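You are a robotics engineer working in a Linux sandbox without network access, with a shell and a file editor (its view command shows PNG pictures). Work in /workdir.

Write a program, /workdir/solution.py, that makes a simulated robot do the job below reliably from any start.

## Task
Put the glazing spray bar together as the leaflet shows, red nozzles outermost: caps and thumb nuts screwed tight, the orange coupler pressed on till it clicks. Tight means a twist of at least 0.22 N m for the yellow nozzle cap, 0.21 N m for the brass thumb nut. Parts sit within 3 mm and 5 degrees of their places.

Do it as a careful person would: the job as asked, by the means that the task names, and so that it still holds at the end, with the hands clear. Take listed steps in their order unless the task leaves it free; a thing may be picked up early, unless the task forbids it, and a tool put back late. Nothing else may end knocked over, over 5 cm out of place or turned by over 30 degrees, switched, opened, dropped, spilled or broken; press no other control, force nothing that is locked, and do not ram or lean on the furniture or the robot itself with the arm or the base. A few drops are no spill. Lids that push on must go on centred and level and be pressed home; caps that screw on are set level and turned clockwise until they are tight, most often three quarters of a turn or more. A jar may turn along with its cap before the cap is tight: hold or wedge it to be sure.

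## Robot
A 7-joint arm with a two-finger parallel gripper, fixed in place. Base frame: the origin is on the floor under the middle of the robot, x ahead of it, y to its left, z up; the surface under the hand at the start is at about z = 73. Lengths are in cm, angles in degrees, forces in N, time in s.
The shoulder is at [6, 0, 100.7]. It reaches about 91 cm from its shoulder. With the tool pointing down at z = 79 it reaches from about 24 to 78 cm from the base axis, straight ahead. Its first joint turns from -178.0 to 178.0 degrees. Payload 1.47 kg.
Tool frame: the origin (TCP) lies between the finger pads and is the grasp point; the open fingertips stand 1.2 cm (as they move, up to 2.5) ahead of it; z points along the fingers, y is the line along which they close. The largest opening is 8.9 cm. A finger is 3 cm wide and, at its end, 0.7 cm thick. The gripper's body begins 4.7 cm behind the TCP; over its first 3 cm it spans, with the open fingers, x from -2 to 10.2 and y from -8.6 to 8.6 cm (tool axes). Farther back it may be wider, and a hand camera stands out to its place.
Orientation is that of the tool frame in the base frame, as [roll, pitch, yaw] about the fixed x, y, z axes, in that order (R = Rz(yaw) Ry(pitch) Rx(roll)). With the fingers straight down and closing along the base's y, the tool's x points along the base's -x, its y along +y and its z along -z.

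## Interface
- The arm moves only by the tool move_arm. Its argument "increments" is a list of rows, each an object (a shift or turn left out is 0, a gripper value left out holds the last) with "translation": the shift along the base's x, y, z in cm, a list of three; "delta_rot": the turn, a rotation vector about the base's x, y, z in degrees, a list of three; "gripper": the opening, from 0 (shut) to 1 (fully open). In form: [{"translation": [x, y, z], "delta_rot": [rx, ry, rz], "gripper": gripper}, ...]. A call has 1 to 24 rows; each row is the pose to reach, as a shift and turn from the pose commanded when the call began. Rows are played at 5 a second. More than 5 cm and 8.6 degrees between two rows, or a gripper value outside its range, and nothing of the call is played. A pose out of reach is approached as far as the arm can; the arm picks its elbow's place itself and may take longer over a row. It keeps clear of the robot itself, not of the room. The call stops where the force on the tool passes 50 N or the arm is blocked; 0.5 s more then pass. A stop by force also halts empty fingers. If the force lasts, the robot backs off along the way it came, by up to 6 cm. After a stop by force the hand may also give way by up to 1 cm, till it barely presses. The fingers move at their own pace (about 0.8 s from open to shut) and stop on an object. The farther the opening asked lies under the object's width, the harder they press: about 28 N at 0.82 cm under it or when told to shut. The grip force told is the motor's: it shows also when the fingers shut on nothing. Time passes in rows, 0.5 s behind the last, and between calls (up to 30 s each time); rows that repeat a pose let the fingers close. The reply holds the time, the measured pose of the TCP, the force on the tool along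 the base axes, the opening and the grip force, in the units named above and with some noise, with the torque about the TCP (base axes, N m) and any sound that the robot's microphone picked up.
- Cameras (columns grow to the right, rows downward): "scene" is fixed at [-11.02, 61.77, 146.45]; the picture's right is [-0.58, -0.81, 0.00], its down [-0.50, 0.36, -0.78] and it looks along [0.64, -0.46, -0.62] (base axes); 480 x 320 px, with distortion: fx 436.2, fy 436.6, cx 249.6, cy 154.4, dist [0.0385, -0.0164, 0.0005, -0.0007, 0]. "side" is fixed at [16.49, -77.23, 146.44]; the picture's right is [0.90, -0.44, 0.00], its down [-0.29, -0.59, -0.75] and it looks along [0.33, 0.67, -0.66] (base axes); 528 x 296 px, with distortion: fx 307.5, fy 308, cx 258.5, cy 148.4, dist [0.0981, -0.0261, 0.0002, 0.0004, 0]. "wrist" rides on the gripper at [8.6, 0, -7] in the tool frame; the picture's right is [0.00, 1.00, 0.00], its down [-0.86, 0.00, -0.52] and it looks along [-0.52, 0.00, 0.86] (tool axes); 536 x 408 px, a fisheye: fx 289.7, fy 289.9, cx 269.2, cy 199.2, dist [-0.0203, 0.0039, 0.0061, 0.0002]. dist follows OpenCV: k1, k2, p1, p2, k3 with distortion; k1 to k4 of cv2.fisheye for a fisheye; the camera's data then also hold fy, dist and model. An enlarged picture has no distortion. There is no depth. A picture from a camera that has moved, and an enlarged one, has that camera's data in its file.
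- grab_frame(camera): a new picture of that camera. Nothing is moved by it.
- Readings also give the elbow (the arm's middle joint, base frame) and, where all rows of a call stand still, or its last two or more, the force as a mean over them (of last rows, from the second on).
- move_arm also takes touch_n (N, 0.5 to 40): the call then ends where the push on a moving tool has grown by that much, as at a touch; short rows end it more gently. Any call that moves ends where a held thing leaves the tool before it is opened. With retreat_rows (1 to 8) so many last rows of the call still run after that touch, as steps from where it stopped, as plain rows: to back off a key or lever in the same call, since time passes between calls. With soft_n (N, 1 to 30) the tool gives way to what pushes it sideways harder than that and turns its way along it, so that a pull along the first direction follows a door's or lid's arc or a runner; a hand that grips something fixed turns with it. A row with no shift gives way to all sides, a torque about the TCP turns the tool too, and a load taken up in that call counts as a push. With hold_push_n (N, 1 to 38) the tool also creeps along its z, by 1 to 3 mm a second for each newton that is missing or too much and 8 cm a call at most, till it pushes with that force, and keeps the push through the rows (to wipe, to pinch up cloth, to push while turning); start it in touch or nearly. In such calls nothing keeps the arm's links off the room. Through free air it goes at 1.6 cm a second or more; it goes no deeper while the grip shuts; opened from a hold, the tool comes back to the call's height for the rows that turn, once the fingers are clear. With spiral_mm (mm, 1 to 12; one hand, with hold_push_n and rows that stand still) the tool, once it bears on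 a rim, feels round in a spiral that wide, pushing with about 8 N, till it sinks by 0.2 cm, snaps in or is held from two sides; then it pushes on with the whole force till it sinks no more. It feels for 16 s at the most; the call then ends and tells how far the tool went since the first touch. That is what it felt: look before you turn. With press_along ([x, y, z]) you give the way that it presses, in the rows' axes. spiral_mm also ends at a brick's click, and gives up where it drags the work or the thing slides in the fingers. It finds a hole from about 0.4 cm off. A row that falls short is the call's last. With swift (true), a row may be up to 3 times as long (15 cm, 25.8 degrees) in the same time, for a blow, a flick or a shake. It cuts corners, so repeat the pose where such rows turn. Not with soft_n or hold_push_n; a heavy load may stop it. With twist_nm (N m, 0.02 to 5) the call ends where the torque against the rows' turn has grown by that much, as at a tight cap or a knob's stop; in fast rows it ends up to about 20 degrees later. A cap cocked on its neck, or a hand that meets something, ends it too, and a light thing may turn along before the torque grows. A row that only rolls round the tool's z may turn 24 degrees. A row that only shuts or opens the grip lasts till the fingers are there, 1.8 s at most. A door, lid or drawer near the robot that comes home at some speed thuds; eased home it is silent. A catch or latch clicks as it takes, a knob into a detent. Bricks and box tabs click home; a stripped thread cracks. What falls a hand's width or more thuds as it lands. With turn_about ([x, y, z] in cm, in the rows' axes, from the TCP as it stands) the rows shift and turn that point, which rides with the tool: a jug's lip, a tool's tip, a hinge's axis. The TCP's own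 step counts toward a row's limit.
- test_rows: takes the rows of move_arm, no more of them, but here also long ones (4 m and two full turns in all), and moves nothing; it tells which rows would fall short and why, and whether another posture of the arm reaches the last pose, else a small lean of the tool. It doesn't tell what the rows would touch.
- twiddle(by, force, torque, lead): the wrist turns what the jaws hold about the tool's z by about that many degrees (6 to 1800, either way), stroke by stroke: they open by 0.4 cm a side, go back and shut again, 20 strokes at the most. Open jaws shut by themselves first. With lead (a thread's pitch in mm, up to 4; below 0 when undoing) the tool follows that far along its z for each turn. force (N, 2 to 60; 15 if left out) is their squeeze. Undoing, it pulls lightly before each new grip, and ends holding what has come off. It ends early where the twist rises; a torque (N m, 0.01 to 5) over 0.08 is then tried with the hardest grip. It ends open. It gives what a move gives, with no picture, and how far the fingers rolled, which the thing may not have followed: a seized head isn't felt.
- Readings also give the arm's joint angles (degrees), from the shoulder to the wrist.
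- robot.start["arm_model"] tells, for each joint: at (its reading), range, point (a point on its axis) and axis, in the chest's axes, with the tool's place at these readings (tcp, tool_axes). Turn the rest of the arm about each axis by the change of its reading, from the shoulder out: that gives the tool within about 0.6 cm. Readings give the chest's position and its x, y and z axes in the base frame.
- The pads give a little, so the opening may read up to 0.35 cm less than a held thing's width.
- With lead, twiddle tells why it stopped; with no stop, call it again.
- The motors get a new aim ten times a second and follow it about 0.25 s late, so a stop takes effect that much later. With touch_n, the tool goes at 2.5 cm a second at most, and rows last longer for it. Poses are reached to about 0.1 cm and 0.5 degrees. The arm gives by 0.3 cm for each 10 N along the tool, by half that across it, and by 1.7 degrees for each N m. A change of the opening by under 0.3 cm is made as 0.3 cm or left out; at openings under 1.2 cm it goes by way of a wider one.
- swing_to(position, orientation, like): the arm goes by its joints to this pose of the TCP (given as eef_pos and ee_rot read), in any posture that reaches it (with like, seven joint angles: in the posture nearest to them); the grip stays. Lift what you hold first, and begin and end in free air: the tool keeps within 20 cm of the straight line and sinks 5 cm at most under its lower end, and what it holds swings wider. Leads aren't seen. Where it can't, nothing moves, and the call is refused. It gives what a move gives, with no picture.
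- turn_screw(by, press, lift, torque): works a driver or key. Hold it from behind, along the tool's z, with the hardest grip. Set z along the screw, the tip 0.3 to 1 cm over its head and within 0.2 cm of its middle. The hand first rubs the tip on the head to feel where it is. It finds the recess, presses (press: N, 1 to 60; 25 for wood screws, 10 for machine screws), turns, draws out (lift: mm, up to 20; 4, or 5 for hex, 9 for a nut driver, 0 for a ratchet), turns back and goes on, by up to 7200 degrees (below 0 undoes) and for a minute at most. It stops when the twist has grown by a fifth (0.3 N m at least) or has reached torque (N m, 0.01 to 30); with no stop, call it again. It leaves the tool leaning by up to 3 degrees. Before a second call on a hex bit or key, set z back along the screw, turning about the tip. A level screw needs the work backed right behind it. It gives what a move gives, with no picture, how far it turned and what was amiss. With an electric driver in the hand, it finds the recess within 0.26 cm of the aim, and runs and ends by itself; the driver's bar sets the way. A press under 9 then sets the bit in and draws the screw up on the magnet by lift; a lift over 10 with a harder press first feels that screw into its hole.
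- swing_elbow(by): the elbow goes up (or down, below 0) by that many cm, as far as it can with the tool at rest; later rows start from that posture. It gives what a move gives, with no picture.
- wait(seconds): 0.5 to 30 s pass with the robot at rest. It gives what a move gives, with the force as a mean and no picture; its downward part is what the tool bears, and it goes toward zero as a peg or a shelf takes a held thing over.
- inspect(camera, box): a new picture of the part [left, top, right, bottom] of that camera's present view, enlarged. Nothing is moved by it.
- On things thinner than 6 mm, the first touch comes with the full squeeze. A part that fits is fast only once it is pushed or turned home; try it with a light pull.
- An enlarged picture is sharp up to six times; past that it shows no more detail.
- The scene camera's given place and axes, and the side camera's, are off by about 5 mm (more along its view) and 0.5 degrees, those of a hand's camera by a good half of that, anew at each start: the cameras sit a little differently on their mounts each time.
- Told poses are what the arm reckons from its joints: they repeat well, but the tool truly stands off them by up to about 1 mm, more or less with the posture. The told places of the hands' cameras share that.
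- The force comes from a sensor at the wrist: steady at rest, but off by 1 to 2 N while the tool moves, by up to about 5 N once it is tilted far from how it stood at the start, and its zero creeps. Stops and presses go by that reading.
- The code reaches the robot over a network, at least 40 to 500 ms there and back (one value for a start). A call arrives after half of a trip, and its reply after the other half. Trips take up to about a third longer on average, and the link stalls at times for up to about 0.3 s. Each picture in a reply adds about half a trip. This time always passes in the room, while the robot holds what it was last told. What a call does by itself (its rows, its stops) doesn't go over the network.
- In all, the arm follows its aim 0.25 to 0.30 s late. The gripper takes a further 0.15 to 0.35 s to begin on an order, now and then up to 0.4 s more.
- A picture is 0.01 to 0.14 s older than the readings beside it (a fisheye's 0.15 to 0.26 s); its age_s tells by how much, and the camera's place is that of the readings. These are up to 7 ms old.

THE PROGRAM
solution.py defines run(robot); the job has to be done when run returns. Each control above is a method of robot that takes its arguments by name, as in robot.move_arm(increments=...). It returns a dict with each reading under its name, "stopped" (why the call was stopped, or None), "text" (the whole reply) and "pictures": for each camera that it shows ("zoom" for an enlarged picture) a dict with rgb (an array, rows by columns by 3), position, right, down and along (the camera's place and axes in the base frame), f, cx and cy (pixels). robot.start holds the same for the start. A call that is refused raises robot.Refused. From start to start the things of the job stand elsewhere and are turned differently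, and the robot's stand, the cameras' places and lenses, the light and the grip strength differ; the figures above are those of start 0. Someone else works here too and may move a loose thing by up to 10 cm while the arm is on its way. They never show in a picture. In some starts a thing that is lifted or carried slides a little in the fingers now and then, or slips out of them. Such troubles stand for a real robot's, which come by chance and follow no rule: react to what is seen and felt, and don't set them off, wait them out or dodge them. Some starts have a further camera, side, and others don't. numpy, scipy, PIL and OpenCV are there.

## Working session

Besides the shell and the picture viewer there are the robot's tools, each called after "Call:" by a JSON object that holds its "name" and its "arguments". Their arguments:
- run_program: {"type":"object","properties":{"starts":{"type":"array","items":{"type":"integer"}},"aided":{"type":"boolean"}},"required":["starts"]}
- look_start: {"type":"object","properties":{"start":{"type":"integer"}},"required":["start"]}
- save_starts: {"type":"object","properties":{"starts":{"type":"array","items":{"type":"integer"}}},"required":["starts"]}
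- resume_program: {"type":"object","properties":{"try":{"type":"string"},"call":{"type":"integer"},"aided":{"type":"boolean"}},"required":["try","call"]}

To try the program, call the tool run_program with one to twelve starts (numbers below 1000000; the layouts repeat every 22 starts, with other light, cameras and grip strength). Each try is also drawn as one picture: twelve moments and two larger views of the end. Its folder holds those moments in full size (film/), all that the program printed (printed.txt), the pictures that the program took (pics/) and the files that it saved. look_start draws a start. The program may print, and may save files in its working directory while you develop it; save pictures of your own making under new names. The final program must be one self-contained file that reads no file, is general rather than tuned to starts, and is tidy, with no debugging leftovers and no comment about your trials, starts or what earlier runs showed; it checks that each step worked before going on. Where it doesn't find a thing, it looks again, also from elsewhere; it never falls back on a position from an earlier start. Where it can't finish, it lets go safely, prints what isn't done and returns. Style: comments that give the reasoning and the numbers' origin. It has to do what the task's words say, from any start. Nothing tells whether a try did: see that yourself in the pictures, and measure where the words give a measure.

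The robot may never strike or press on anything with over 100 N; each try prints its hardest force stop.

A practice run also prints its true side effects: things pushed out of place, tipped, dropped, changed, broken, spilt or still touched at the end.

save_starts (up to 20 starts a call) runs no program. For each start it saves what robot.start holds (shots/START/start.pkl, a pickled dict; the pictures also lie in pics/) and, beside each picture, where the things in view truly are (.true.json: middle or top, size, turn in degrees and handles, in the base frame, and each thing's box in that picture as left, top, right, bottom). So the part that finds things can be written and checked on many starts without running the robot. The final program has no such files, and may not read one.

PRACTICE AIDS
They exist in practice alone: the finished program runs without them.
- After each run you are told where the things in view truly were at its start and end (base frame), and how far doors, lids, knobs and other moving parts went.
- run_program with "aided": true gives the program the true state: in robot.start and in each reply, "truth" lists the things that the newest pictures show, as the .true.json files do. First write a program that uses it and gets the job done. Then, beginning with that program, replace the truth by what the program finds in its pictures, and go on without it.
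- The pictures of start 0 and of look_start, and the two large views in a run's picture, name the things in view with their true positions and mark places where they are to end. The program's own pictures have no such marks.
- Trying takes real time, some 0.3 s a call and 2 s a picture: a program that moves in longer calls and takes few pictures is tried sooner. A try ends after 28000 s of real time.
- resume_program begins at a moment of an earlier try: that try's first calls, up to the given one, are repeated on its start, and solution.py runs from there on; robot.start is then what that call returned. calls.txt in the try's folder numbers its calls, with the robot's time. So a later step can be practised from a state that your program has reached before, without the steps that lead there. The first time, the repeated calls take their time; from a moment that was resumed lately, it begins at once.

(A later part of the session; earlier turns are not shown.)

```bash
cd /workdir && cat src/s3_view.py src/s5_kin.py src/s6_room.py
```

```text
# ---------------------------------------------------------------- pictures

def sample(image, uv, nearest=False):
    """The image's values at pixel places uv (any leading shape); zero outside."""
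    points = uv.reshape(-1, 2).astype(np.float32)
    count = len(points)
    grid = np.pad(points, ((0, -count % 1024), (0, 0))).reshape(-1, 1024, 2)
    out = cv2.remap(image, grid, None, cv2.INTER_NEAREST if nearest else cv2.INTER_LINEAR)
    return out.reshape((-1,) + image.shape[2:])[:count].reshape(uv.shape[:-1] + image.shape[2:])


class View:
    """One picture with its camera, whose pose is the told one unless a better is given."""

    def __init__(self, picture, camera=None):
        self.rgb = np.asarray(picture["rgb"])
        self.size = np.array(self.rgb.shape[1::-1])
        axes = np.array([picture["right"], picture["down"], picture["along"]], float).T
        left, _, right = np.linalg.svd(axes)
        self.camera = camera or Pose(picture["position"], left @ right)
        self.f = np.array([picture["f"], picture.get("fy", picture["f"])], float)
        self.centre = np.array([picture["cx"], picture["cy"]], float)
        self.dist = np.array(picture.get("dist", np.zeros(5)), float)
        self.fisheye = picture.get("model") == "fisheye"

    def shrunk(self, factor):
        """The same picture, smaller, for a coarse search."""
        small = copy(self)
        small.__dict__.pop("smooth", None)
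        small.__dict__.pop("edge_field", None)
        small.rgb = cv2.resize(self.rgb, None, fx=factor, fy=factor, interpolation=cv2.INTER_AREA)
        small.size = np.array(small.rgb.shape[1::-1])
        small.f, small.centre = self.f * factor, (self.centre + 0.5) * factor - 0.5
        return small

    def bend(self, r):
        """Radial distortion factor; the tangential terms are worth under 0.3 px."""
        k = self.dist if self.fisheye else self.dist[[0, 1, 4]]
        return 1.0 + sum(c * r ** (2 * i + 2) for i, c in enumerate(k))

    def project(self, points):
        v = self.camera.inner(points)
        off = np.maximum(np.hypot(v[..., 0], v[..., 1]), 1e-9)
        if self.fisheye:
            r = np.minimum(np.arctan2(off, v[..., 2]), 1.5)
        else:
            r = np.minimum(off / np.maximum(v[..., 2], 1e-6), 1.5 if self.dist.any() else 50.0)
        return v[..., :2] * (r * self.bend(r) / off)[..., None] * self.f + self.centre

    def ray(self, uv):
        v = (np.asarray(uv, float) - self.centre) / self.f
        bent = r = max(np.linalg.norm(v), 1e-9)
        for _ in range(6):
            r = bent / self.bend(r)
        angle = r if self.fisheye else np.arctan(r)
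        return self.camera.R @ np.append(v / bent * np.sin(angle), np.cos(angle))

    def on_level(self, uv, z):
        d = self.ray(uv)
        return self.camera.p + d * (z - self.camera.p[2]) / min(d[2], -1e-3)

    def holds(self, uv, margin=0.0):
        return ((uv >= margin) & (uv <= self.size - 1 - margin)).all(-1)

    def scale(self, point):
        """Pixels per cm at this point."""
        return self.f[0] / np.linalg.norm(point - self.camera.p)

    @cached_property
    def smooth(self):
        """The colours with the grain blurred; the offset keeps ratios tame in the dark."""
        return cv2.GaussianBlur(self.rgb.astype(np.float32), (0, 0), 1.1) + 20.0

    @cached_property
    def edge_field(self):
        """Each pixel's edge direction as a doubled angle, its length 0 to 1 by contrast."""
        soft = cv2.GaussianBlur(np.log(self.smooth), (0, 0), 1.3)
        gx, gy = cv2.Sobel(soft, -1, 1, 0) / 8, cv2.Sobel(soft, -1, 0, 1) / 8
        field = np.dstack([(gx * gx - gy * gy).sum(2), (2 * gx * gy).sum(2)])
        return field / (np.linalg.norm(field, axis=2, keepdims=True) + FAINT_EDGE ** 2)


# ---------------------------------------------------------------- fitting a shape to edges

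# A step of about 8 % in brightness, spread by the blur, has this slope in log colour per
# pixel. It is some three times what the grain gives.
FAINT_EDGE = 0.02


def visible_edges(view, shape, pose, screens):
    """The shape's edge points that the camera can see, in its own frame, with their tangents."""
    eye = pose.inner(view.camera.p)
    points, tangents = shape.edges(eye)
    world = pose.outer(points)
    seen = view.holds(view.project(world), 4) & ~shape.hides(points, eye)
    for other, where in screens:
        seen &= ~other.hides(where.inner(world), where.inner(view.camera.p))
    return points[seen], tangents[seen]


def drawn(view, pose, points, tangents):
    uv = view.project(pose.outer(points))
    step = view.project(pose.outer(points + 0.01 * tangents)) - uv
    step /= np.linalg.norm(step, axis=1, keepdims=True) + 1e-12
    return uv, np.c_[step[:, 1], -step[:, 0]]


def nearest_edges(view, uv, normals, reach):
    """How far along each normal the best edge lies, and its strength."""
    steps = np.arange(-reach - 1.0, reach + 1.01, 0.5)
    line = uv[:, None] + normals[:, None] * steps[None, :, None]
    side = 1.5 * normals[:, None, ::-1] * [1, -1]
    tones = sum(sample(view.smooth, line + k * side) for k in (-1, 0, 1))
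    tones /= tones.mean(1, keepdims=True) + 1.0
    slope = np.linalg.norm(tones[:, 2:] - tones[:, :-2], axis=2) * view.holds(line[:, 1:-1], 2)
    peak = (slope[:, 1:-1] >= slope[:, :-2]) & (slope[:, 1:-1] > slope[:, 2:])
    merit = peak * np.sqrt(slope[:, 1:-1]) * np.exp(-0.5 * (steps[2:-2] / (0.7 * reach)) ** 2)
    row, best = np.arange(len(uv)), merit.argmax(1) + 1
    a, b, c = slope[row, best - 1], slope[row, best], slope[row, best + 1]
    offset = steps[best + 1] + 0.25 * (a - c) / np.minimum(a - 2 * b + c, -1e-9)
    found = merit.max(1) > 0
    return np.where(found, offset, reach), b * found


def slide(view, shape, pose, reach, screens=(), keep=UP):
    """Shift the pose square to keep, by up to reach cm in the picture, onto the best edges."""
    points, tangents = visible_edges(view, shape, pose, screens)
    if len(points) < 12:
        return pose, 0.0
    thin = slice(None, None, len(points) // 130 + 1)
    uv, n = drawn(view, pose, points[thin], tangents[thin])
    doubled = np.c_[n[:, 0] ** 2 - n[:, 1] ** 2, 2 * n[:, 0] * n[:, 1]].astype(np.float32)
    middle = pose.outer(points.mean(0))
    span = np.arange(0.0, reach * view.scale(middle) + 1.0, 2.5)
    span = np.r_[-span[:0:-1], span]
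    shifts = np.stack(np.meshgrid(span, span), -1).reshape(-1, 2)
    merit = np.einsum("spk,pk->s", sample(view.edge_field, uv + shifts[:, None], True), doubled)
    d = view.ray(view.project(middle) + shifts[merit.argmax()])
    moved = view.camera.p + d * ((middle - view.camera.p) @ keep) / (d @ keep)
    return pose.shifted(moved - middle), merit.max() / len(uv)


def refine(view, shape, pose, spread, prior=None, axes=None, screens=(), reaches=(7, 5, 3, 2, 2)):
    """Least-squares fit of the pose to the picture's edges.

    spread tells how far the pose may be from prior: three shifts (cm) and three turns
    (degrees) along axes. Returns the pose and the share of its edges that the picture confirms.
    """
    prior = prior or pose
    axes = np.eye(3) if axes is None else axes
    firmness = 1.0 / np.maximum(np.array(spread, float), 1e-4) ** 2
    for reach in reaches:
        points, tangents = visible_edges(view, shape, pose, screens)
        if len(points) < 12:
            return pose, 0.0
        uv, normals = drawn(view, pose, points, tangents)
        offset, strength = nearest_edges(view, uv, normals, reach)
        goal = uv + normals * offset[:, None]
        trust = strength ** 2 / (strength ** 2 + FAINT_EDGE ** 2)
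        for _ in range(3):
            world = pose.outer(points)
            uv = view.project(world)
            miss = ((goal - uv) * normals).sum(1)
            moves = [np.broadcast_to(a, world.shape) for a in axes.T]
            moves += [np.radians(np.cross(a, world - pose.p)) for a in axes.T]
            J = np.stack([((view.project(world + 1e-3 * m) - uv) * normals).sum(1) * 1e3
                          for m in moves], 1)
            # Neighbouring points err alike, so the outline counts as 16 readings of 0.3 px.
            weight = trust / (1 + (miss / (0.3 * reach)) ** 2) ** 2 * 16 / len(uv) / 0.3 ** 2
            gone = np.r_[(pose.p - prior.p) @ axes, turn_vector(pose.R @ prior.R.T) @ axes]
            step = np.linalg.solve(J.T @ (J * weight[:, None]) + np.diag(firmness),
                                   J.T @ (weight * miss) - firmness * gone)
            pose = Pose(pose.p + axes @ step[:3], turn(axes @ step[3:]) @ pose.R)
    return pose, float(np.mean(trust * np.exp(-0.5 * (miss / 1.2) ** 2)))


def fit(view, shape, guess, reach, rise=0.15, tilt=0.5, screens=()):
    """Find the shape within reach cm of the guess, its height and tilt about as guessed."""
    pose, _ = slide(view, shape, guess, reach, screens)
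    return refine(view, shape, pose, [2, 2, rise, tilt, tilt, 0], screens=screens)


# ---------------------------------------------------------------- the arm's geometry

class Kinematics:
    """The arm as robot.start["arm_model"] gives it."""

    def __init__(self, start):
        model = start["arm_model"]
        chest = Pose(start["chest position"], np.array(start["chest axes"], float).T)
        self.at = np.array(model["at"], float)
        self.limits = np.array(model["range"], float)
        self.points = chest.outer(model["point"])
        self.axes = np.array([chest.R @ unit(np.array(a, float)) for a in model["axis"]])
        self.tool = chest * Pose(model["tcp"], Rotation.from_matrix(
            np.array(model["tool_axes"], float).T).as_matrix())
        self.shoulder = self.points[1]
        self.stretch = (np.linalg.norm(self.points[3] - self.shoulder)
                        + np.linalg.norm(self.points[5] - self.points[3]))

    def forward(self, joints):
        """The tool's pose, and each joint's point and axis."""
        moved, points, axes = Pose(np.zeros(3)), [], []
        for point, axis, by in zip(self.points, self.axes, joints - self.at):
            points.append(moved.outer(point))
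            axes.append(moved.R @ axis)
            R = turn(axis * by)
            moved = moved * Pose(point - R @ point, R)
        return moved * self.tool, np.array(points), np.array(axes)

    def bearing(self, point):
        return heading(point - self.shoulder)

    def roll(self, pose):
        """The camera's heading from straight outward. Joint 7 ends near +-175 of this."""
        return wrap(heading(swing(pose.axis, -UP) @ pose.R[:, 0]) - self.bearing(pose.p))

    def solve(self, pose, spare=10.0):
        """Joints for this pose with the elbow straight up, or None.

        Holding joint 3 at zero keeps the elbow high over the table, and makes the arm's
        small errors repeat. spare (degrees) is left at each joint's end for later steps.
        """
        free = [0, 1, 3, 4, 5, 6]
        joints = np.array([self.bearing(pose.p), 20.0, 0.0, 100.0, 0.0, 60.0, -self.roll(pose)])
        for _ in range(25):
            tool, points, axes = self.forward(joints)
            miss = np.r_[pose.p - tool.p, 20 * np.radians(turn_vector(pose.R @ tool.R.T))]
            if np.linalg.norm(miss) < 0.03:
                inside = np.minimum(joints - self.limits[:, 0], self.limits[:, 1] - joints)
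                bent = np.linalg.norm(points[5] - self.shoulder) < self.stretch - 0.6
                fine = inside[6] > spare and inside.min() > 4 and abs(joints[4]) < 110
                return joints if fine and bent else None
            J = np.c_[np.cross(axes, tool.p - points), 20 * axes][free].T
            step = np.degrees(np.linalg.solve(J.T @ J + 0.5 * np.eye(6), J.T @ miss))
            joints[free] += step * min(1.0, 25.0 / np.abs(step).max())
        return None


# ---------------------------------------------------------------- keeping clear

def fingertip(opening):
    """How far the fingertips stand ahead of the TCP; measured by touching a table."""
    return float(np.interp(opening, [0, 1.2, 2, 3.5, 5, 7, 8.9],
                           [2.40, 2.48, 2.49, 2.44, 2.24, 1.82, 1.18]))


def lattice(x, y, z, pitch):
    spans = [np.linspace(a, b, int(np.ceil((b - a) / pitch - 0.01)) + 1) for a, b in (x, y, z)]
    return np.stack(np.meshgrid(*spans), -1).reshape(-1, 3)


# The hand as points in the tool frame, from the robot's description and from pictures of it.
# A finger's points count from the middle of its tip's inner edge.
FINGER = np.vstack([lattice((-1.5, 1.5), (0, 0.7), (-1.3, 0), 0.75),
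                    lattice((-1.5, 1.5), (0, 1.35), (-4.5, -1.4), 0.8),
                    lattice((-0.9, 0.9), (0.5, 3.2), (-6.2, -4.6), 1.8),
                    lattice((-0.9, 0.9), (1.0, 5.1), (-10, -6.3), 2.0)])
PALM = np.vstack([lattice((-2.8, 2.8), (-5, 5), (-8.7, -4.7), 2.0),
                  lattice((-5.5, 3.7), (-5, 5), (-16, -8.7), 2.5),
                  lattice((7.3, 10.6), (-1.5, 1.5), (-10.5, -4.7), 1.7),
                  lattice((4.5, 9), (-1.3, 1.3), (-13.5, -10.5), 3.0)])
ARM_RADIUS = 6.0
FULL_OPENING = 8.9


def finger_points(opening):
    finger = FINGER + [0.0, opening / 2, fingertip(opening)]
    return [finger, finger * [1, -1, 1]]


def hand_points(opening):
    return np.vstack(finger_points(opening) + [PALM])


def slab(frame, middle, half, rounding=0.0):
    """A solid as one row: a box in this frame, grown sideways by the radius rounding."""
    return np.r_[frame.outer(middle), frame.R.ravel(), half, rounding]


def post(frame, x, y, radius, top, foot=0.0):
    return slab(frame, [x, y, (foot + top) / 2], [0, 0, (top - foot) / 2], radius)


def corners(solid):
    """Points that span a solid."""
    box = lattice(*((-half, half) for half in solid[12:15]), 8.0)
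    rim = np.array([solid[15] * level(angle) for angle in range(0, 360, 30)])
    return Pose(solid[:3], solid[3:12].reshape(3, 3)).outer((box[:, None] + rim).reshape(-1, 3))


def distances(points, solids):
    """Each point's distance from the nearest solid; below zero inside one."""
    if not len(solids):
        return np.full(len(points), 99.0)
    S = np.array(solids)
    q = np.abs((points[None] - S[:, None, :3]) @ S[:, 3:12].reshape(-1, 3, 3)) - S[:, None, 12:15]

    def corner(a, b):
        return np.hypot(np.maximum(a, 0), np.maximum(b, 0)) + np.minimum(np.maximum(a, b), 0)

    return corner(corner(q[..., 0], q[..., 1]) - S[:, 15:], q[..., 2]).min(0)


# The leaflet is an A3 sheet that leans back; the tray holds small parts in eight holes.
LEAFLET_HALF, LEAFLET_DEPTH, LEAFLET_TOP = 21.0, 14.6, 26.2
LEAFLET_OUTLINE = lattice((0, 1), (-1, 1), (0, 1), 0.5) * [LEAFLET_DEPTH, LEAFLET_HALF, 0]
LEAFLET_OUTLINE = np.vstack([LEAFLET_OUTLINE * [1.25, 1, 1],
                             LEAFLET_OUTLINE + LEAFLET_OUTLINE[:, :1] * UP * LEAFLET_TOP / LEAFLET_DEPTH])
TRAY_TOP = 2.4


def tray_solids(frame):
    return [slab(frame, [0, 0, TRAY_TOP / 2], [9.5, 5.5, TRAY_TOP / 2])]


def plate_solids(frame, foot, top):
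    """The diamond that is both the bar's flange and the cover's plate."""
    middle, half = [0, 0, (foot + top) / 2], (top - foot) / 2
    return [slab(frame, middle, [0, length, half], width)
            for length, width in ((STUD_SPAN, 1.15), (3.4, 1.85), (1.4, 2.4), (0, 2.7))]


def bar_solids(frame):
    """The bar's frame lies under the housing, with x towards the ports."""
    return ([slab(frame, [14.3, 0, 2.15], [16.8, 1.8, 2.15]), post(frame, 0, 0, 2.4, HOUSING_TOP)]
            + [slab(frame, [x, 0, 0.4], [1.2, 5.4, 0.4]) for x in (-0.5, 29.2)]
            + plate_solids(frame, 5.3, HOUSING_TOP)
            + [post(frame, x, 0, 1.17, PORT_TOP) for x in PORTS_ALONG]
            + [post(frame, 0, y, 0.4, STUD_TOP, 5.3) for y in (-STUD_SPAN, STUD_SPAN)])


class Part:
    """A part, where it is believed to be: from afar at first, and exactly once it is examined."""

    def __init__(self, kind, pose, examined=True):
        self.kind, self.pose, self.examined = kind, pose, examined

    @property
    def middle(self):
        return self.pose.at(self.kind.height / 2)

    def solids(self):
        if self.kind is COVER:
            return plate_solids(self.pose, 0, 0.5) + [post(self.pose, 0, 0, COVER.radius, COVER.height)]
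        if self.examined:
            return [post(self.pose, 0, 0, self.kind.radius, self.kind.height)]
        # From afar its place is good to 0.4 cm, and it may be lying on its side.
        return [post(self.pose, 0, 0, max(self.kind.radius, self.kind.height / 2) + 0.4, self.kind.height)]


class Room:
    """What stands where. The frames of table, leaflet, tray and bar lie in the table's top."""

    def __init__(self, shoulder):
        self.shoulder = shoulder
        self.table = self.table_half = self.tone = self.leaflet = self.tray = self.bar = None
        self.loose, self.seats = [], leaflet_steps()

    @property
    def z(self):
        return self.table.p[2]

    @property
    def fitted(self):
        return [Part(seat.kind, self.bar * seat.home) for seat in self.seats if seat.done and self.bar]

    def note(self, part):
        """Put a loose part first in line. It replaces the patches that it made when seen from afar."""
        size = max(part.kind.height / 2, part.kind.radius) + 1.0
        self.loose = [part] + [other for other in self.loose if other is not part and (
            across(other.middle, part.middle) > (1.0 if other.examined else size))]

    def on_table(self, points, margin=0.0):
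        return (np.abs(self.table.inner(points)[..., :2]) < self.table_half - margin).all(-1)

    def tall_solids(self):
        """The walls that may stand behind and beside the table, and the leaflet on its stand."""
        x, y = self.table_half
        solids = [slab(self.table, [x + 1, 0, 0], [5, 200, 200]),
                  slab(self.table, [0, y + 13, 0], [200, 5, 200]),
                  slab(self.table, [0, -y - 13, 0], [200, 5, 200])]
        if self.leaflet:
            slope = np.degrees(np.arctan2(LEAFLET_DEPTH, LEAFLET_TOP))
            sheet = self.leaflet * Pose(np.zeros(3), turn([0, slope, 0]))
            length = np.hypot(LEAFLET_DEPTH, LEAFLET_TOP)
            solids.append(slab(sheet, [9.5, 0, length / 2], [10, LEAFLET_HALF + 0.7, length / 2 + 1]))
        return solids

    def low_solids(self):
        return (tray_solids(self.tray) if self.tray else []) + (bar_solids(self.bar) if self.bar else [])

    def support(self, place):
        """How high over the table the tray or the bar is at this place."""
        heights = np.arange(0.05, 8.0, 0.1)
        inside = distances(np.c_[np.tile(place[:2], (len(heights), 1)), self.z + heights], self.low_solids()) < 0
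        return heights[inside].max() + 0.05 if inside.any() else 0.0

    def solids(self, but=()):
        """Everything but the table's top and the given parts. The robot's own column is one."""
        solids = self.tall_solids() + self.low_solids()
        solids.append(post(Pose(self.shoulder), 0, 0, 8.0, 8.0, -40.0))
        return solids + [s for part in self.loose + self.fitted if part not in but for s in part.solids()]
```

```bash
cd /workdir && cat src/s6b_survey.py src/s6c_examine.py src/s7_arm.py
```

```text
# ---------------------------------------------------------------- finding things from above

# Colours are told in the plane of log(red/green) and log(blue/green), counted from the table's
# own colour, which cancels the light's and the camera's cast. Each has a range of directions
# (degrees) and of distances; mixing with the table at a rim changes only the distance.
COLOURS = {"table": (-180, 180, 0.0, 0.17), "grey": (-5, 55, 0.2, 0.7), "red": (-16, 11, 0.85, 9),
           "orange": (-44, -18, 0.75, 9), "yellow": (-85, -44, 0.4, 9),
           "green": (-178, -115, 0.25, 9), "blue": (65, 140, 0.3, 9)}


def log_colours(view):
    return np.log(cv2.GaussianBlur(view.rgb.astype(np.float32), (0, 0), 0.8) + 6.0)


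def table_tone(views):
    """The log colour of the green table, which is the largest green thing in any wide picture."""
    greens = []
    for view in views:
        hue, saturation, value = cv2.split(cv2.cvtColor(view.rgb, cv2.COLOR_RGB2HSV))
        greens.append(log_colours(view)[(hue > 48) & (hue < 92) & (saturation > 35) & (value > 35)])
    greens = np.vstack(greens)
    return np.median(greens, 0) if len(greens) > 200 else np.zeros(3, np.float32)


def colour_masks(view, tone):
    d = log_colours(view) - tone
    red, blue = d[..., 0] - d[..., 1], d[..., 2] - d[..., 1]
    direction, distance = np.degrees(np.arctan2(blue, red)), np.hypot(red, blue)
    lit = d.max(2) > -1.1
    masks = {name: lit & (direction >= a) & (direction <= b) & (distance >= near) & (distance < far)
             for name, (a, b, near, far) in COLOURS.items()}
    # Brass that mirrors the lamp is burnt out to a pale yellow.
    glare = (view.rgb[..., 1] > 190) & (blue < 0.02) & (red > 0.2) & (red < 0.75)
    masks["yellow"] |= glare
    masks["grey"] &= ~glare
    return masks


def find_table(views, z, robot_at):
    """The table as a frame in its middle, x pointing away from the robot, and its half sizes."""
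    cell = 0.8
    span = np.arange(-130.0, 130.0, cell)
    grid = np.dstack(np.meshgrid(span, span) + (np.full((len(span),) * 2, z),))
    green = np.zeros(grid.shape[:2], np.uint8)
    for view in views:
        mask = colour_masks(view, table_tone([view]))["table"]
        green |= sample(mask.astype(np.uint8), view.project(grid), True)
    green = cv2.morphologyEx(green, cv2.MORPH_OPEN, np.ones((7, 7), np.uint8))
    # The bar and the leaflet can cut the green in two; gaps of up to 17 cm are bridged.
    green = cv2.morphologyEx(green, cv2.MORPH_CLOSE, cv2.getStructuringElement(cv2.MORPH_ELLIPSE, (21, 21)),
                             borderType=cv2.BORDER_CONSTANT, borderValue=0)
    count, labels, stats, _ = cv2.connectedComponentsWithStats(green)
    if count < 2:
        return None, None
    cells = cv2.findNonZero((labels == 1 + stats[1:, 4].argmax()).astype(np.uint8))
    middle, sides, angle = cv2.minAreaRect(cells)
    middle = np.append(span[0] + cell * np.array(middle), z)
    yaw = angle + (0 if sides[0] < sides[1] else 90)
    yaw += 0 if level(yaw) @ (middle - robot_at) > 0 else 180
    return flat(middle, yaw), cell * np.array(sorted(sides)) / 2


def covered(view, clouds, margin):
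    """The pixels that these convex clouds of points cover, and margin pixels round them."""
    mask = np.zeros(view.size[::-1], np.uint8)
    for points in clouds:
        cv2.fillConvexPoly(mask, cv2.convexHull(view.project(points).round().astype(np.int32)), 1)
    return cv2.dilate(mask, np.ones((2 * margin + 1,) * 2, np.uint8)) > 0


class Chart:
    """Level slices through the air over the table. Each cell holds the share of the pictures
    that show each colour there; only on a thing's own surface do they all agree.

    sights are pairs of a view and the tool's pose. Fingers, palm (the picture's lowest
    seventh) and leaflet are left out, and the grey of the known solids.
    """

    CELL = 0.35
    LEVELS = 0.5 + 0.95 * np.arange(11)

    def __init__(self, room, sights, known=(), leaflet=None):
        self.room = room
        x, y = (np.arange(-half, half, self.CELL) for half in room.table_half)
        self.grid = room.table.outer(np.dstack(np.meshgrid(x, y) + (np.zeros((len(y), len(x))),)))
        votes = np.zeros((len(self.LEVELS), len(y), len(x), len(COLOURS) + 1), np.float32)
        for view, tool in sights:
            masks = colour_masks(view, room.tone)
            masks["grey"] &= ~covered(view, [corners(solid) for solid in known], 4)
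            counts = ~covered(view, [tool.outer(finger) for finger in finger_points(FULL_OPENING)], 8)
            counts[int(0.85 * len(counts)):] = False
            if leaflet:
                counts &= ~covered(view, [leaflet.outer(LEAFLET_OUTLINE)], 0)
            layers = (np.dstack([*masks.values(), counts]) & counts[..., None]).astype(np.uint8)
            for slice_votes, height in zip(votes, self.LEVELS):
                points = self.grid + height * UP
                # Pictures from straight above count most: they are sharpest and hide least.
                way = points - view.camera.p
                weight = (way[..., 2] ** 2 / (way ** 2).sum(2)) ** 3
                slice_votes += sample(layers, view.project(points), True) * weight[..., None]
        self.shares = {name: votes[..., i] / (votes[..., -1] + 0.01) for i, name in enumerate(COLOURS)}
        self.things = (votes[..., -1] - votes[..., 0]) / (votes[..., -1] + 0.01)

    def slice_at(self, height):
        return int(np.abs(self.LEVELS - height).argmin())

    def match(self, layer, template, size, yaws, margin=0.0):
        """The frame, at least margin from the table's edges, in which the template fits best, and
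        by how much its inside beats its surroundings. template(points) gives (height, inside,
        surroundings) for each slice."""
        span = np.arange(-int(size / self.CELL), int(size / self.CELL) + 1) * self.CELL
        points = np.dstack(np.meshgrid(span, span) + (np.zeros((len(span),) * 2),))
        slices = [(layer[self.slice_at(height)], (inside / inside.sum() - around / around.sum()).astype(np.float32))
                  for height, inside, around in template(points)]
        best, allowed = (-1.0, None), self.room.on_table(self.grid, margin)
        for yaw in yaws:
            spin = cv2.getRotationMatrix2D((len(span) // 2,) * 2, -yaw, 1.0)
            merit = allowed * sum(cv2.filter2D(image, -1, cv2.warpAffine(kernel, spin, kernel.shape),
                                               borderType=cv2.BORDER_CONSTANT) for image, kernel in slices)
            if merit.max() / len(slices) > best[0]:
                place = self.grid[np.unravel_index(merit.argmax(), merit.shape)]
                best = merit.max() / len(slices), flat(place, self.room.table.yaw + yaw)
        return best

    def match_solids(self, layer, solids, heights, size, yaws, margin):
        def template(points):
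            for height in heights:
                tops = distances((points + (height - 0.2) * UP).reshape(-1, 3), solids) < 0
                inside = tops.reshape(points.shape[:2])
                away = cv2.distanceTransform((~inside).astype(np.uint8), cv2.DIST_L2, 3) * self.CELL
                yield height, inside, (away > 0.3) & (away < 1.8)

        return self.match(layer, template, size, yaws, margin)

    def leaflet(self):
        """Only the sheet's lower edge and the ends of it are sharp on the chart."""
        def template(points):
            x, y = points[..., 0], np.abs(points[..., 1])
            inside = (x > 0) & (x < 4) & (y < LEAFLET_HALF)
            yield 0.5, inside, (np.abs(x) < 3) & (y < LEAFLET_HALF + 5) & ~inside

        return self.match(self.shares["grey"], template, 27, np.arange(-70, 71, 2))

    def bar(self):
        middle = Pose([-14.0, 0, 0])
        solids = bar_solids(middle) + [solid for seat in self.room.seats if seat.done
                                       for solid in Part(seat.kind, middle * seat.home).solids()]
        merit, frame = self.match_solids(self.things, solids, (4.3, HOUSING_TOP), 20, np.arange(0, 360, 2), 6)
        return merit, frame * middle

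    def tray(self):
        return self.match_solids(self.shares["grey"], tray_solids(Pose(np.zeros(3))), (TRAY_TOP,), 14,
                                 np.arange(0, 180, 3), 4)

    def cover(self):
        return self.match_solids(self.shares["grey"], plate_solids(Pose(np.zeros(3)), 0, 0.5), (0.5,), 10,
                                 np.arange(0, 180, 4), 2)

    def spots(self):
        """(merit, kind, place) of each patch that may be a loose part, the plainest first."""
        room, found = self.room, []
        for kind in (FILTER, STRAINER, RED, GREEN, CAP, COUPLER):
            inner, outer = (gaussian_filter(self.shares[kind.colour], (0, width, width))
                            for width in np.array([0.6, 1.8]) * kind.radius / self.CELL)
            # The rims of other things look grey too, so grey has to stand out more.
            merit = inner - 2 * outer if kind is FILTER else inner - outer
            for i, row, column in np.argwhere((merit == maximum_filter(merit, (1, 5, 5))) & (merit > 0.12)):
                place = self.grid[row, column] + self.LEVELS[i] * UP
                borne = self.LEVELS[i] < room.support(place) + 3.5
                # Along the table's edge the floor makes faint patches.
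                plain = merit[i, row, column] > 0.3 or room.on_table(place, 2.5)
                if borne and plain and distances(place[None], room.tall_solids()) > 0:
                    found.append((merit[i, row, column], kind, place))
        kept = []
        for merit, kind, place in sorted(found, key=lambda spot: -spot[0]):
            # A patch also shows, fainter, aslant over and under the part.
            if all(across(place, other) > 2.0 + (kind is sort and merit < 0.8 * more) * abs(place[2] - other[2])
                   for more, sort, other in kept):
                kept.append((merit, kind, place))
        return kept


# ---------------------------------------------------------------- a close look at one part

def colour_share(view, masks, kind, pose):
    """How much of the part's widest band has the part's colour in the picture."""
    band = circle(0.85 * kind.radius, kind.band[1] - 0.15)[0]
    if kind is COVER:
        band = segment([0, -5, 0.5], [0, 5, 0.5])[0]
    return sample(masks[kind.colour].astype(np.uint8), view.project(pose.outer(band)), True).mean()


def lies(kind, pose, grounds):
    """The ways in which a part of this kind may lie with its middle over the same spot."""
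    middle = pose.at(kind.height / 2)
    for ground in grounds:
        for tilt in kind.rests:
            for yaw in range(0, 360, 360 if tilt in (0, 180) else 15):
                axes = turn(UP * yaw) @ turn([0, tilt, 0])
                foot = middle - axes[:, 2] * kind.height / 2
                yield Pose([foot[0], foot[1], ground + kind.foot_height(tilt)], axes)


def examine(view, part, room):
    """What the part is and how it lies: (merit, kind, pose). A right fit earns 0.55 to 0.9."""
    masks = colour_masks(view, room.tone)
    kinds = (CAP, NUT) if part.kind.colour == "yellow" else (part.kind,)
    support = room.support(part.middle)
    small = view.shrunk(min(1.0, 20.0 / view.scale(part.middle)))

    def settle(kind, guess, picture, reaches):
        free = 0.6 if support else 0.15
        lying = 8 if 5 < guess.tilt < 175 or kind is COVER else 0
        pose, merit = refine(picture, kind.shape, guess, [2, 2, free, 4, 4, lying], reaches=reaches)
        return merit * min(1.0, 0.3 + 1.5 * colour_share(view, masks, kind, pose)), kind, pose

    def best(guesses, keep):
        slid = sorted(((*slide(small, kind.shape, guess, 1.7), kind) for kind, guess in guesses),
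                      key=lambda found: -found[1])
        coarse = sorted((settle(kind, pose, small, (5, 3, 2)) for pose, _, kind in slid[:3 * keep]),
                        key=lambda found: -found[0])
        return max((settle(kind, pose, view, (7, 5, 3, 2, 2)) for _, kind, pose in coarse[:keep]),
                   key=lambda found: found[0])

    expected = best([(kind, part.pose) for kind in kinds], 2)
    if expected[0] > 0.72 or part.kind is COVER:
        return expected
    guesses = [(kind, pose) for kind in kinds for pose in lies(kind, part.pose, {room.z, room.z + support})]
    if support and part.kind in (STRAINER, RED, GREEN):
        # It may hang in a hole, by its head or flange.
        guesses.append((part.kind, Pose([*part.middle[:2], room.z + support - part.kind.band[0]])))
    other = best(guesses, 5)
    return other if other[0] > expected[0] + 0.03 else expected


# ---------------------------------------------------------------- driving the arm

class Setback(Exception):
    """A step didn't go as it should. The caller looks again and has another go."""


class NoWay(Setback):
    """The arm can't get to a pose, and hasn't moved into trouble."""


class Arm:
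    """The robot's calls, with the newest readings kept at hand."""

    def __init__(self, robot, room, kinematics):
        self.robot, self.room, self.kinematics = robot, room, kinematics
        self.held = self.hold = self.held_width = None
        self.read(robot.start)
        self.lens = robot.start["pictures"]["wrist"]
        self.mount = self.pose.inverse() * View(self.lens).camera

    def read(self, reply):
        self.pose = Pose(reply["eef_pos"], Rotation.from_euler("xyz", reply["ee_rot"], degrees=True).as_matrix())
        self.joints = np.array(reply["joint angles"], float)
        self.opening, self.squeeze = reply["grip_width"], reply["grip_force"]
        self.force = np.array(reply["force"], float)
        self.torque = np.array(reply["wrist_torque"], float)
        self.stopped, self.text = reply.get("stopped"), reply.get("text", "")
        self.still = False
        # The pads give by up to 0.35 cm; fingers that are closer than that have lost the part.
        if self.held and self.opening < self.held_width - 0.5:
            name, self.held = self.held.kind.name, None
            raise Setback(f"the {name} slipped out of the fingers")

    def rest(self):
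        """The arm creeps on for a moment after a move, and pictures lag the readings."""
        if not self.still:
            self.read(self.robot.wait(seconds=0.5))
            self.still = True

    def frame(self):
        self.rest()
        picture = self.robot.grab_frame(camera="wrist")["pictures"]["wrist"]
        return View(picture, self.pose * self.mount)

    def zoom(self, point, radius):
        """An enlarged picture that takes in this radius round the point."""
        self.rest()
        wide = View(self.lens, self.pose * self.mount)
        half = int(np.clip(radius * wide.scale(point), 42, 200))
        middle = np.clip(wide.project(point).round(), half, wide.size - half).astype(int)
        box = np.r_[middle - half, middle + half].tolist()
        return View(self.robot.inspect(camera="wrist", box=box)["pictures"]["zoom"], wide.camera)

    def rows(self, rows, **guards):
        self.read(self.robot.move_arm(increments=rows, **guards))

    def line(self, goal, step=2.0, **guards):
        """Straight to the goal; tells whether it got there without a stop."""
        shift, spin = goal.p - self.pose.p, turn_vector(goal.R @ self.pose.R.T)
        count = int(min(24, max(np.linalg.norm(shift) / step, np.linalg.norm(spin) / 6) + 1))
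        self.rows([{"translation": (shift * share).tolist(), "delta_rot": (spin * share).tolist()}
                   for share in np.arange(1, count + 1) / count], **guards)
        return not self.stopped

    def grip(self, opening):
        self.rows([{"gripper": float(np.clip(opening / FULL_OPENING, 0, 1))}] * 2)

    def outline(self, opening):
        """Points of the hand and of what it holds, in the tool frame."""
        points = hand_points(opening)
        if self.held:
            kind = self.held.kind
            length = STUD_SPAN + 1.2 if kind is COVER else kind.radius
            box = lattice((-kind.radius, kind.radius), (-length, length), (0, kind.height), 1.3)
            points = np.vstack([points, self.hold.outer(box)])
        return points

    def links_gap(self, joints):
        """How far wrist and forearm keep from the table and from tall things."""
        tool, joint_at, _ = self.kinematics.forward(joints)
        links = np.vstack([np.linspace(tool.at(-19), joint_at[5], 3), np.linspace(joint_at[5], joint_at[3], 6)])
        return min(distances(links, self.room.tall_solids()).min(), links[:, 2].min() - self.room.z) - ARM_RADIUS

    def gap(self, joints, outline, solids):
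        """How far the arm in this posture keeps from the solids and from the table."""
        hand = self.kinematics.forward(joints)[0].outer(outline)
        return min(distances(hand, solids).min(), hand[:, 2].min() - self.room.z, self.links_gap(joints))

    def stations(self, pose):
        """Waypoints that lead from this pose up over the bar, and in from the leaflet."""
        bearing, reach = self.kinematics.bearing(pose.p), across(pose.p, self.kinematics.shoulder)
        straight = hand_axes(bearing + self.kinematics.roll(pose))
        for height, draw_in, axes in ((18, 0, pose.R), (22, 0, pose.R), (19, 9, pose.R),
                                      (22, 18, straight), (36, 14, straight)):
            place = self.kinematics.shoulder + level(bearing) * max(reach - draw_in, min(reach, 34))
            place[2] = self.room.z + height
            # A part that slips on the way has to land on the table.
            if not self.held or not draw_in or self.room.on_table(place, 4):
                yield Pose(place, axes)

    def route(self, goal, joints):
        """The shortest chain of waypoints whose joint moves keep clear."""
        solids, outline = self.room.solids(), self.outline(self.opening)
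        nodes = [(self.pose, self.joints), (goal, joints)]
        for pose in (*self.stations(self.pose), *self.stations(goal)):
            posture = self.kinematics.solve(pose, 3)
            if posture is not None:
                nodes.append((pose, posture))
        postures = np.array([node[1] for node in nodes])
        gaps = [self.gap(posture, outline, solids) for posture in postures[:2]] + [9] * len(nodes)
        # cm that the hand's far points go for a degree of each joint
        travel = (np.abs(postures[:, None] - postures) * [1.0, 1.0, 0.6, 0.8, 0.4, 0.5, 0.2]).max(2)
        cost, checked = travel + 8.0, set()
        while True:
            before = shortest_path(cost, return_predecessors=True, indices=0)[1]
            if before[1] < 0:
                return None
            stops = [1]
            while stops[0]:
                stops.insert(0, before[stops[0]])
            for a, b in zip(stops, stops[1:]):
                if (a, b) not in checked:
                    checked.add((a, b))
                    need = min(1.8, gaps[a] - 0.3, gaps[b] - 0.3)
                    way = np.linspace(postures[a], postures[b], int(travel[a, b] / 2) + 3)[1:]
                    if any(self.gap(posture, outline, solids) < need for posture in way):
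                        cost[a, b] = 0
                        break
            else:
                return [nodes[i] for i in stops[1:]]

    def travel(self, goal, leeway=0.0):
        """Through free air to the goal, where the arm has to keep this gap."""
        joints = self.kinematics.solve(goal, 3)
        fine = joints is not None and self.gap(joints, self.outline(self.opening), self.room.solids()) > leeway
        route = fine and self.route(goal, joints)
        if not route:
            raise NoWay("no free way for the arm")
        for pose, posture in route:
            try:
                self.swing_to(pose, posture)
            except NoWay:
                # The robot turns down a wide swing close over the table, but takes it in pieces.
                for piece in np.linspace(self.joints, posture, 5)[1:-1]:
                    self.swing_to(self.kinematics.forward(piece)[0], piece)
                self.swing_to(pose, posture)

    def swing_to(self, pose, posture):
        angles = Rotation.from_matrix(pose.R).as_euler("xyz", degrees=True)
        try:
            self.read(self.robot.swing_to(position=pose.p.tolist(), orientation=angles.tolist(),
                                          like=posture.tolist()))
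        except self.robot.Refused:
            raise NoWay("the arm refused a move") from None
        if np.linalg.norm(self.pose.p - pose.p) > 1.0:
            raise Setback("the arm was stopped on its way")
```

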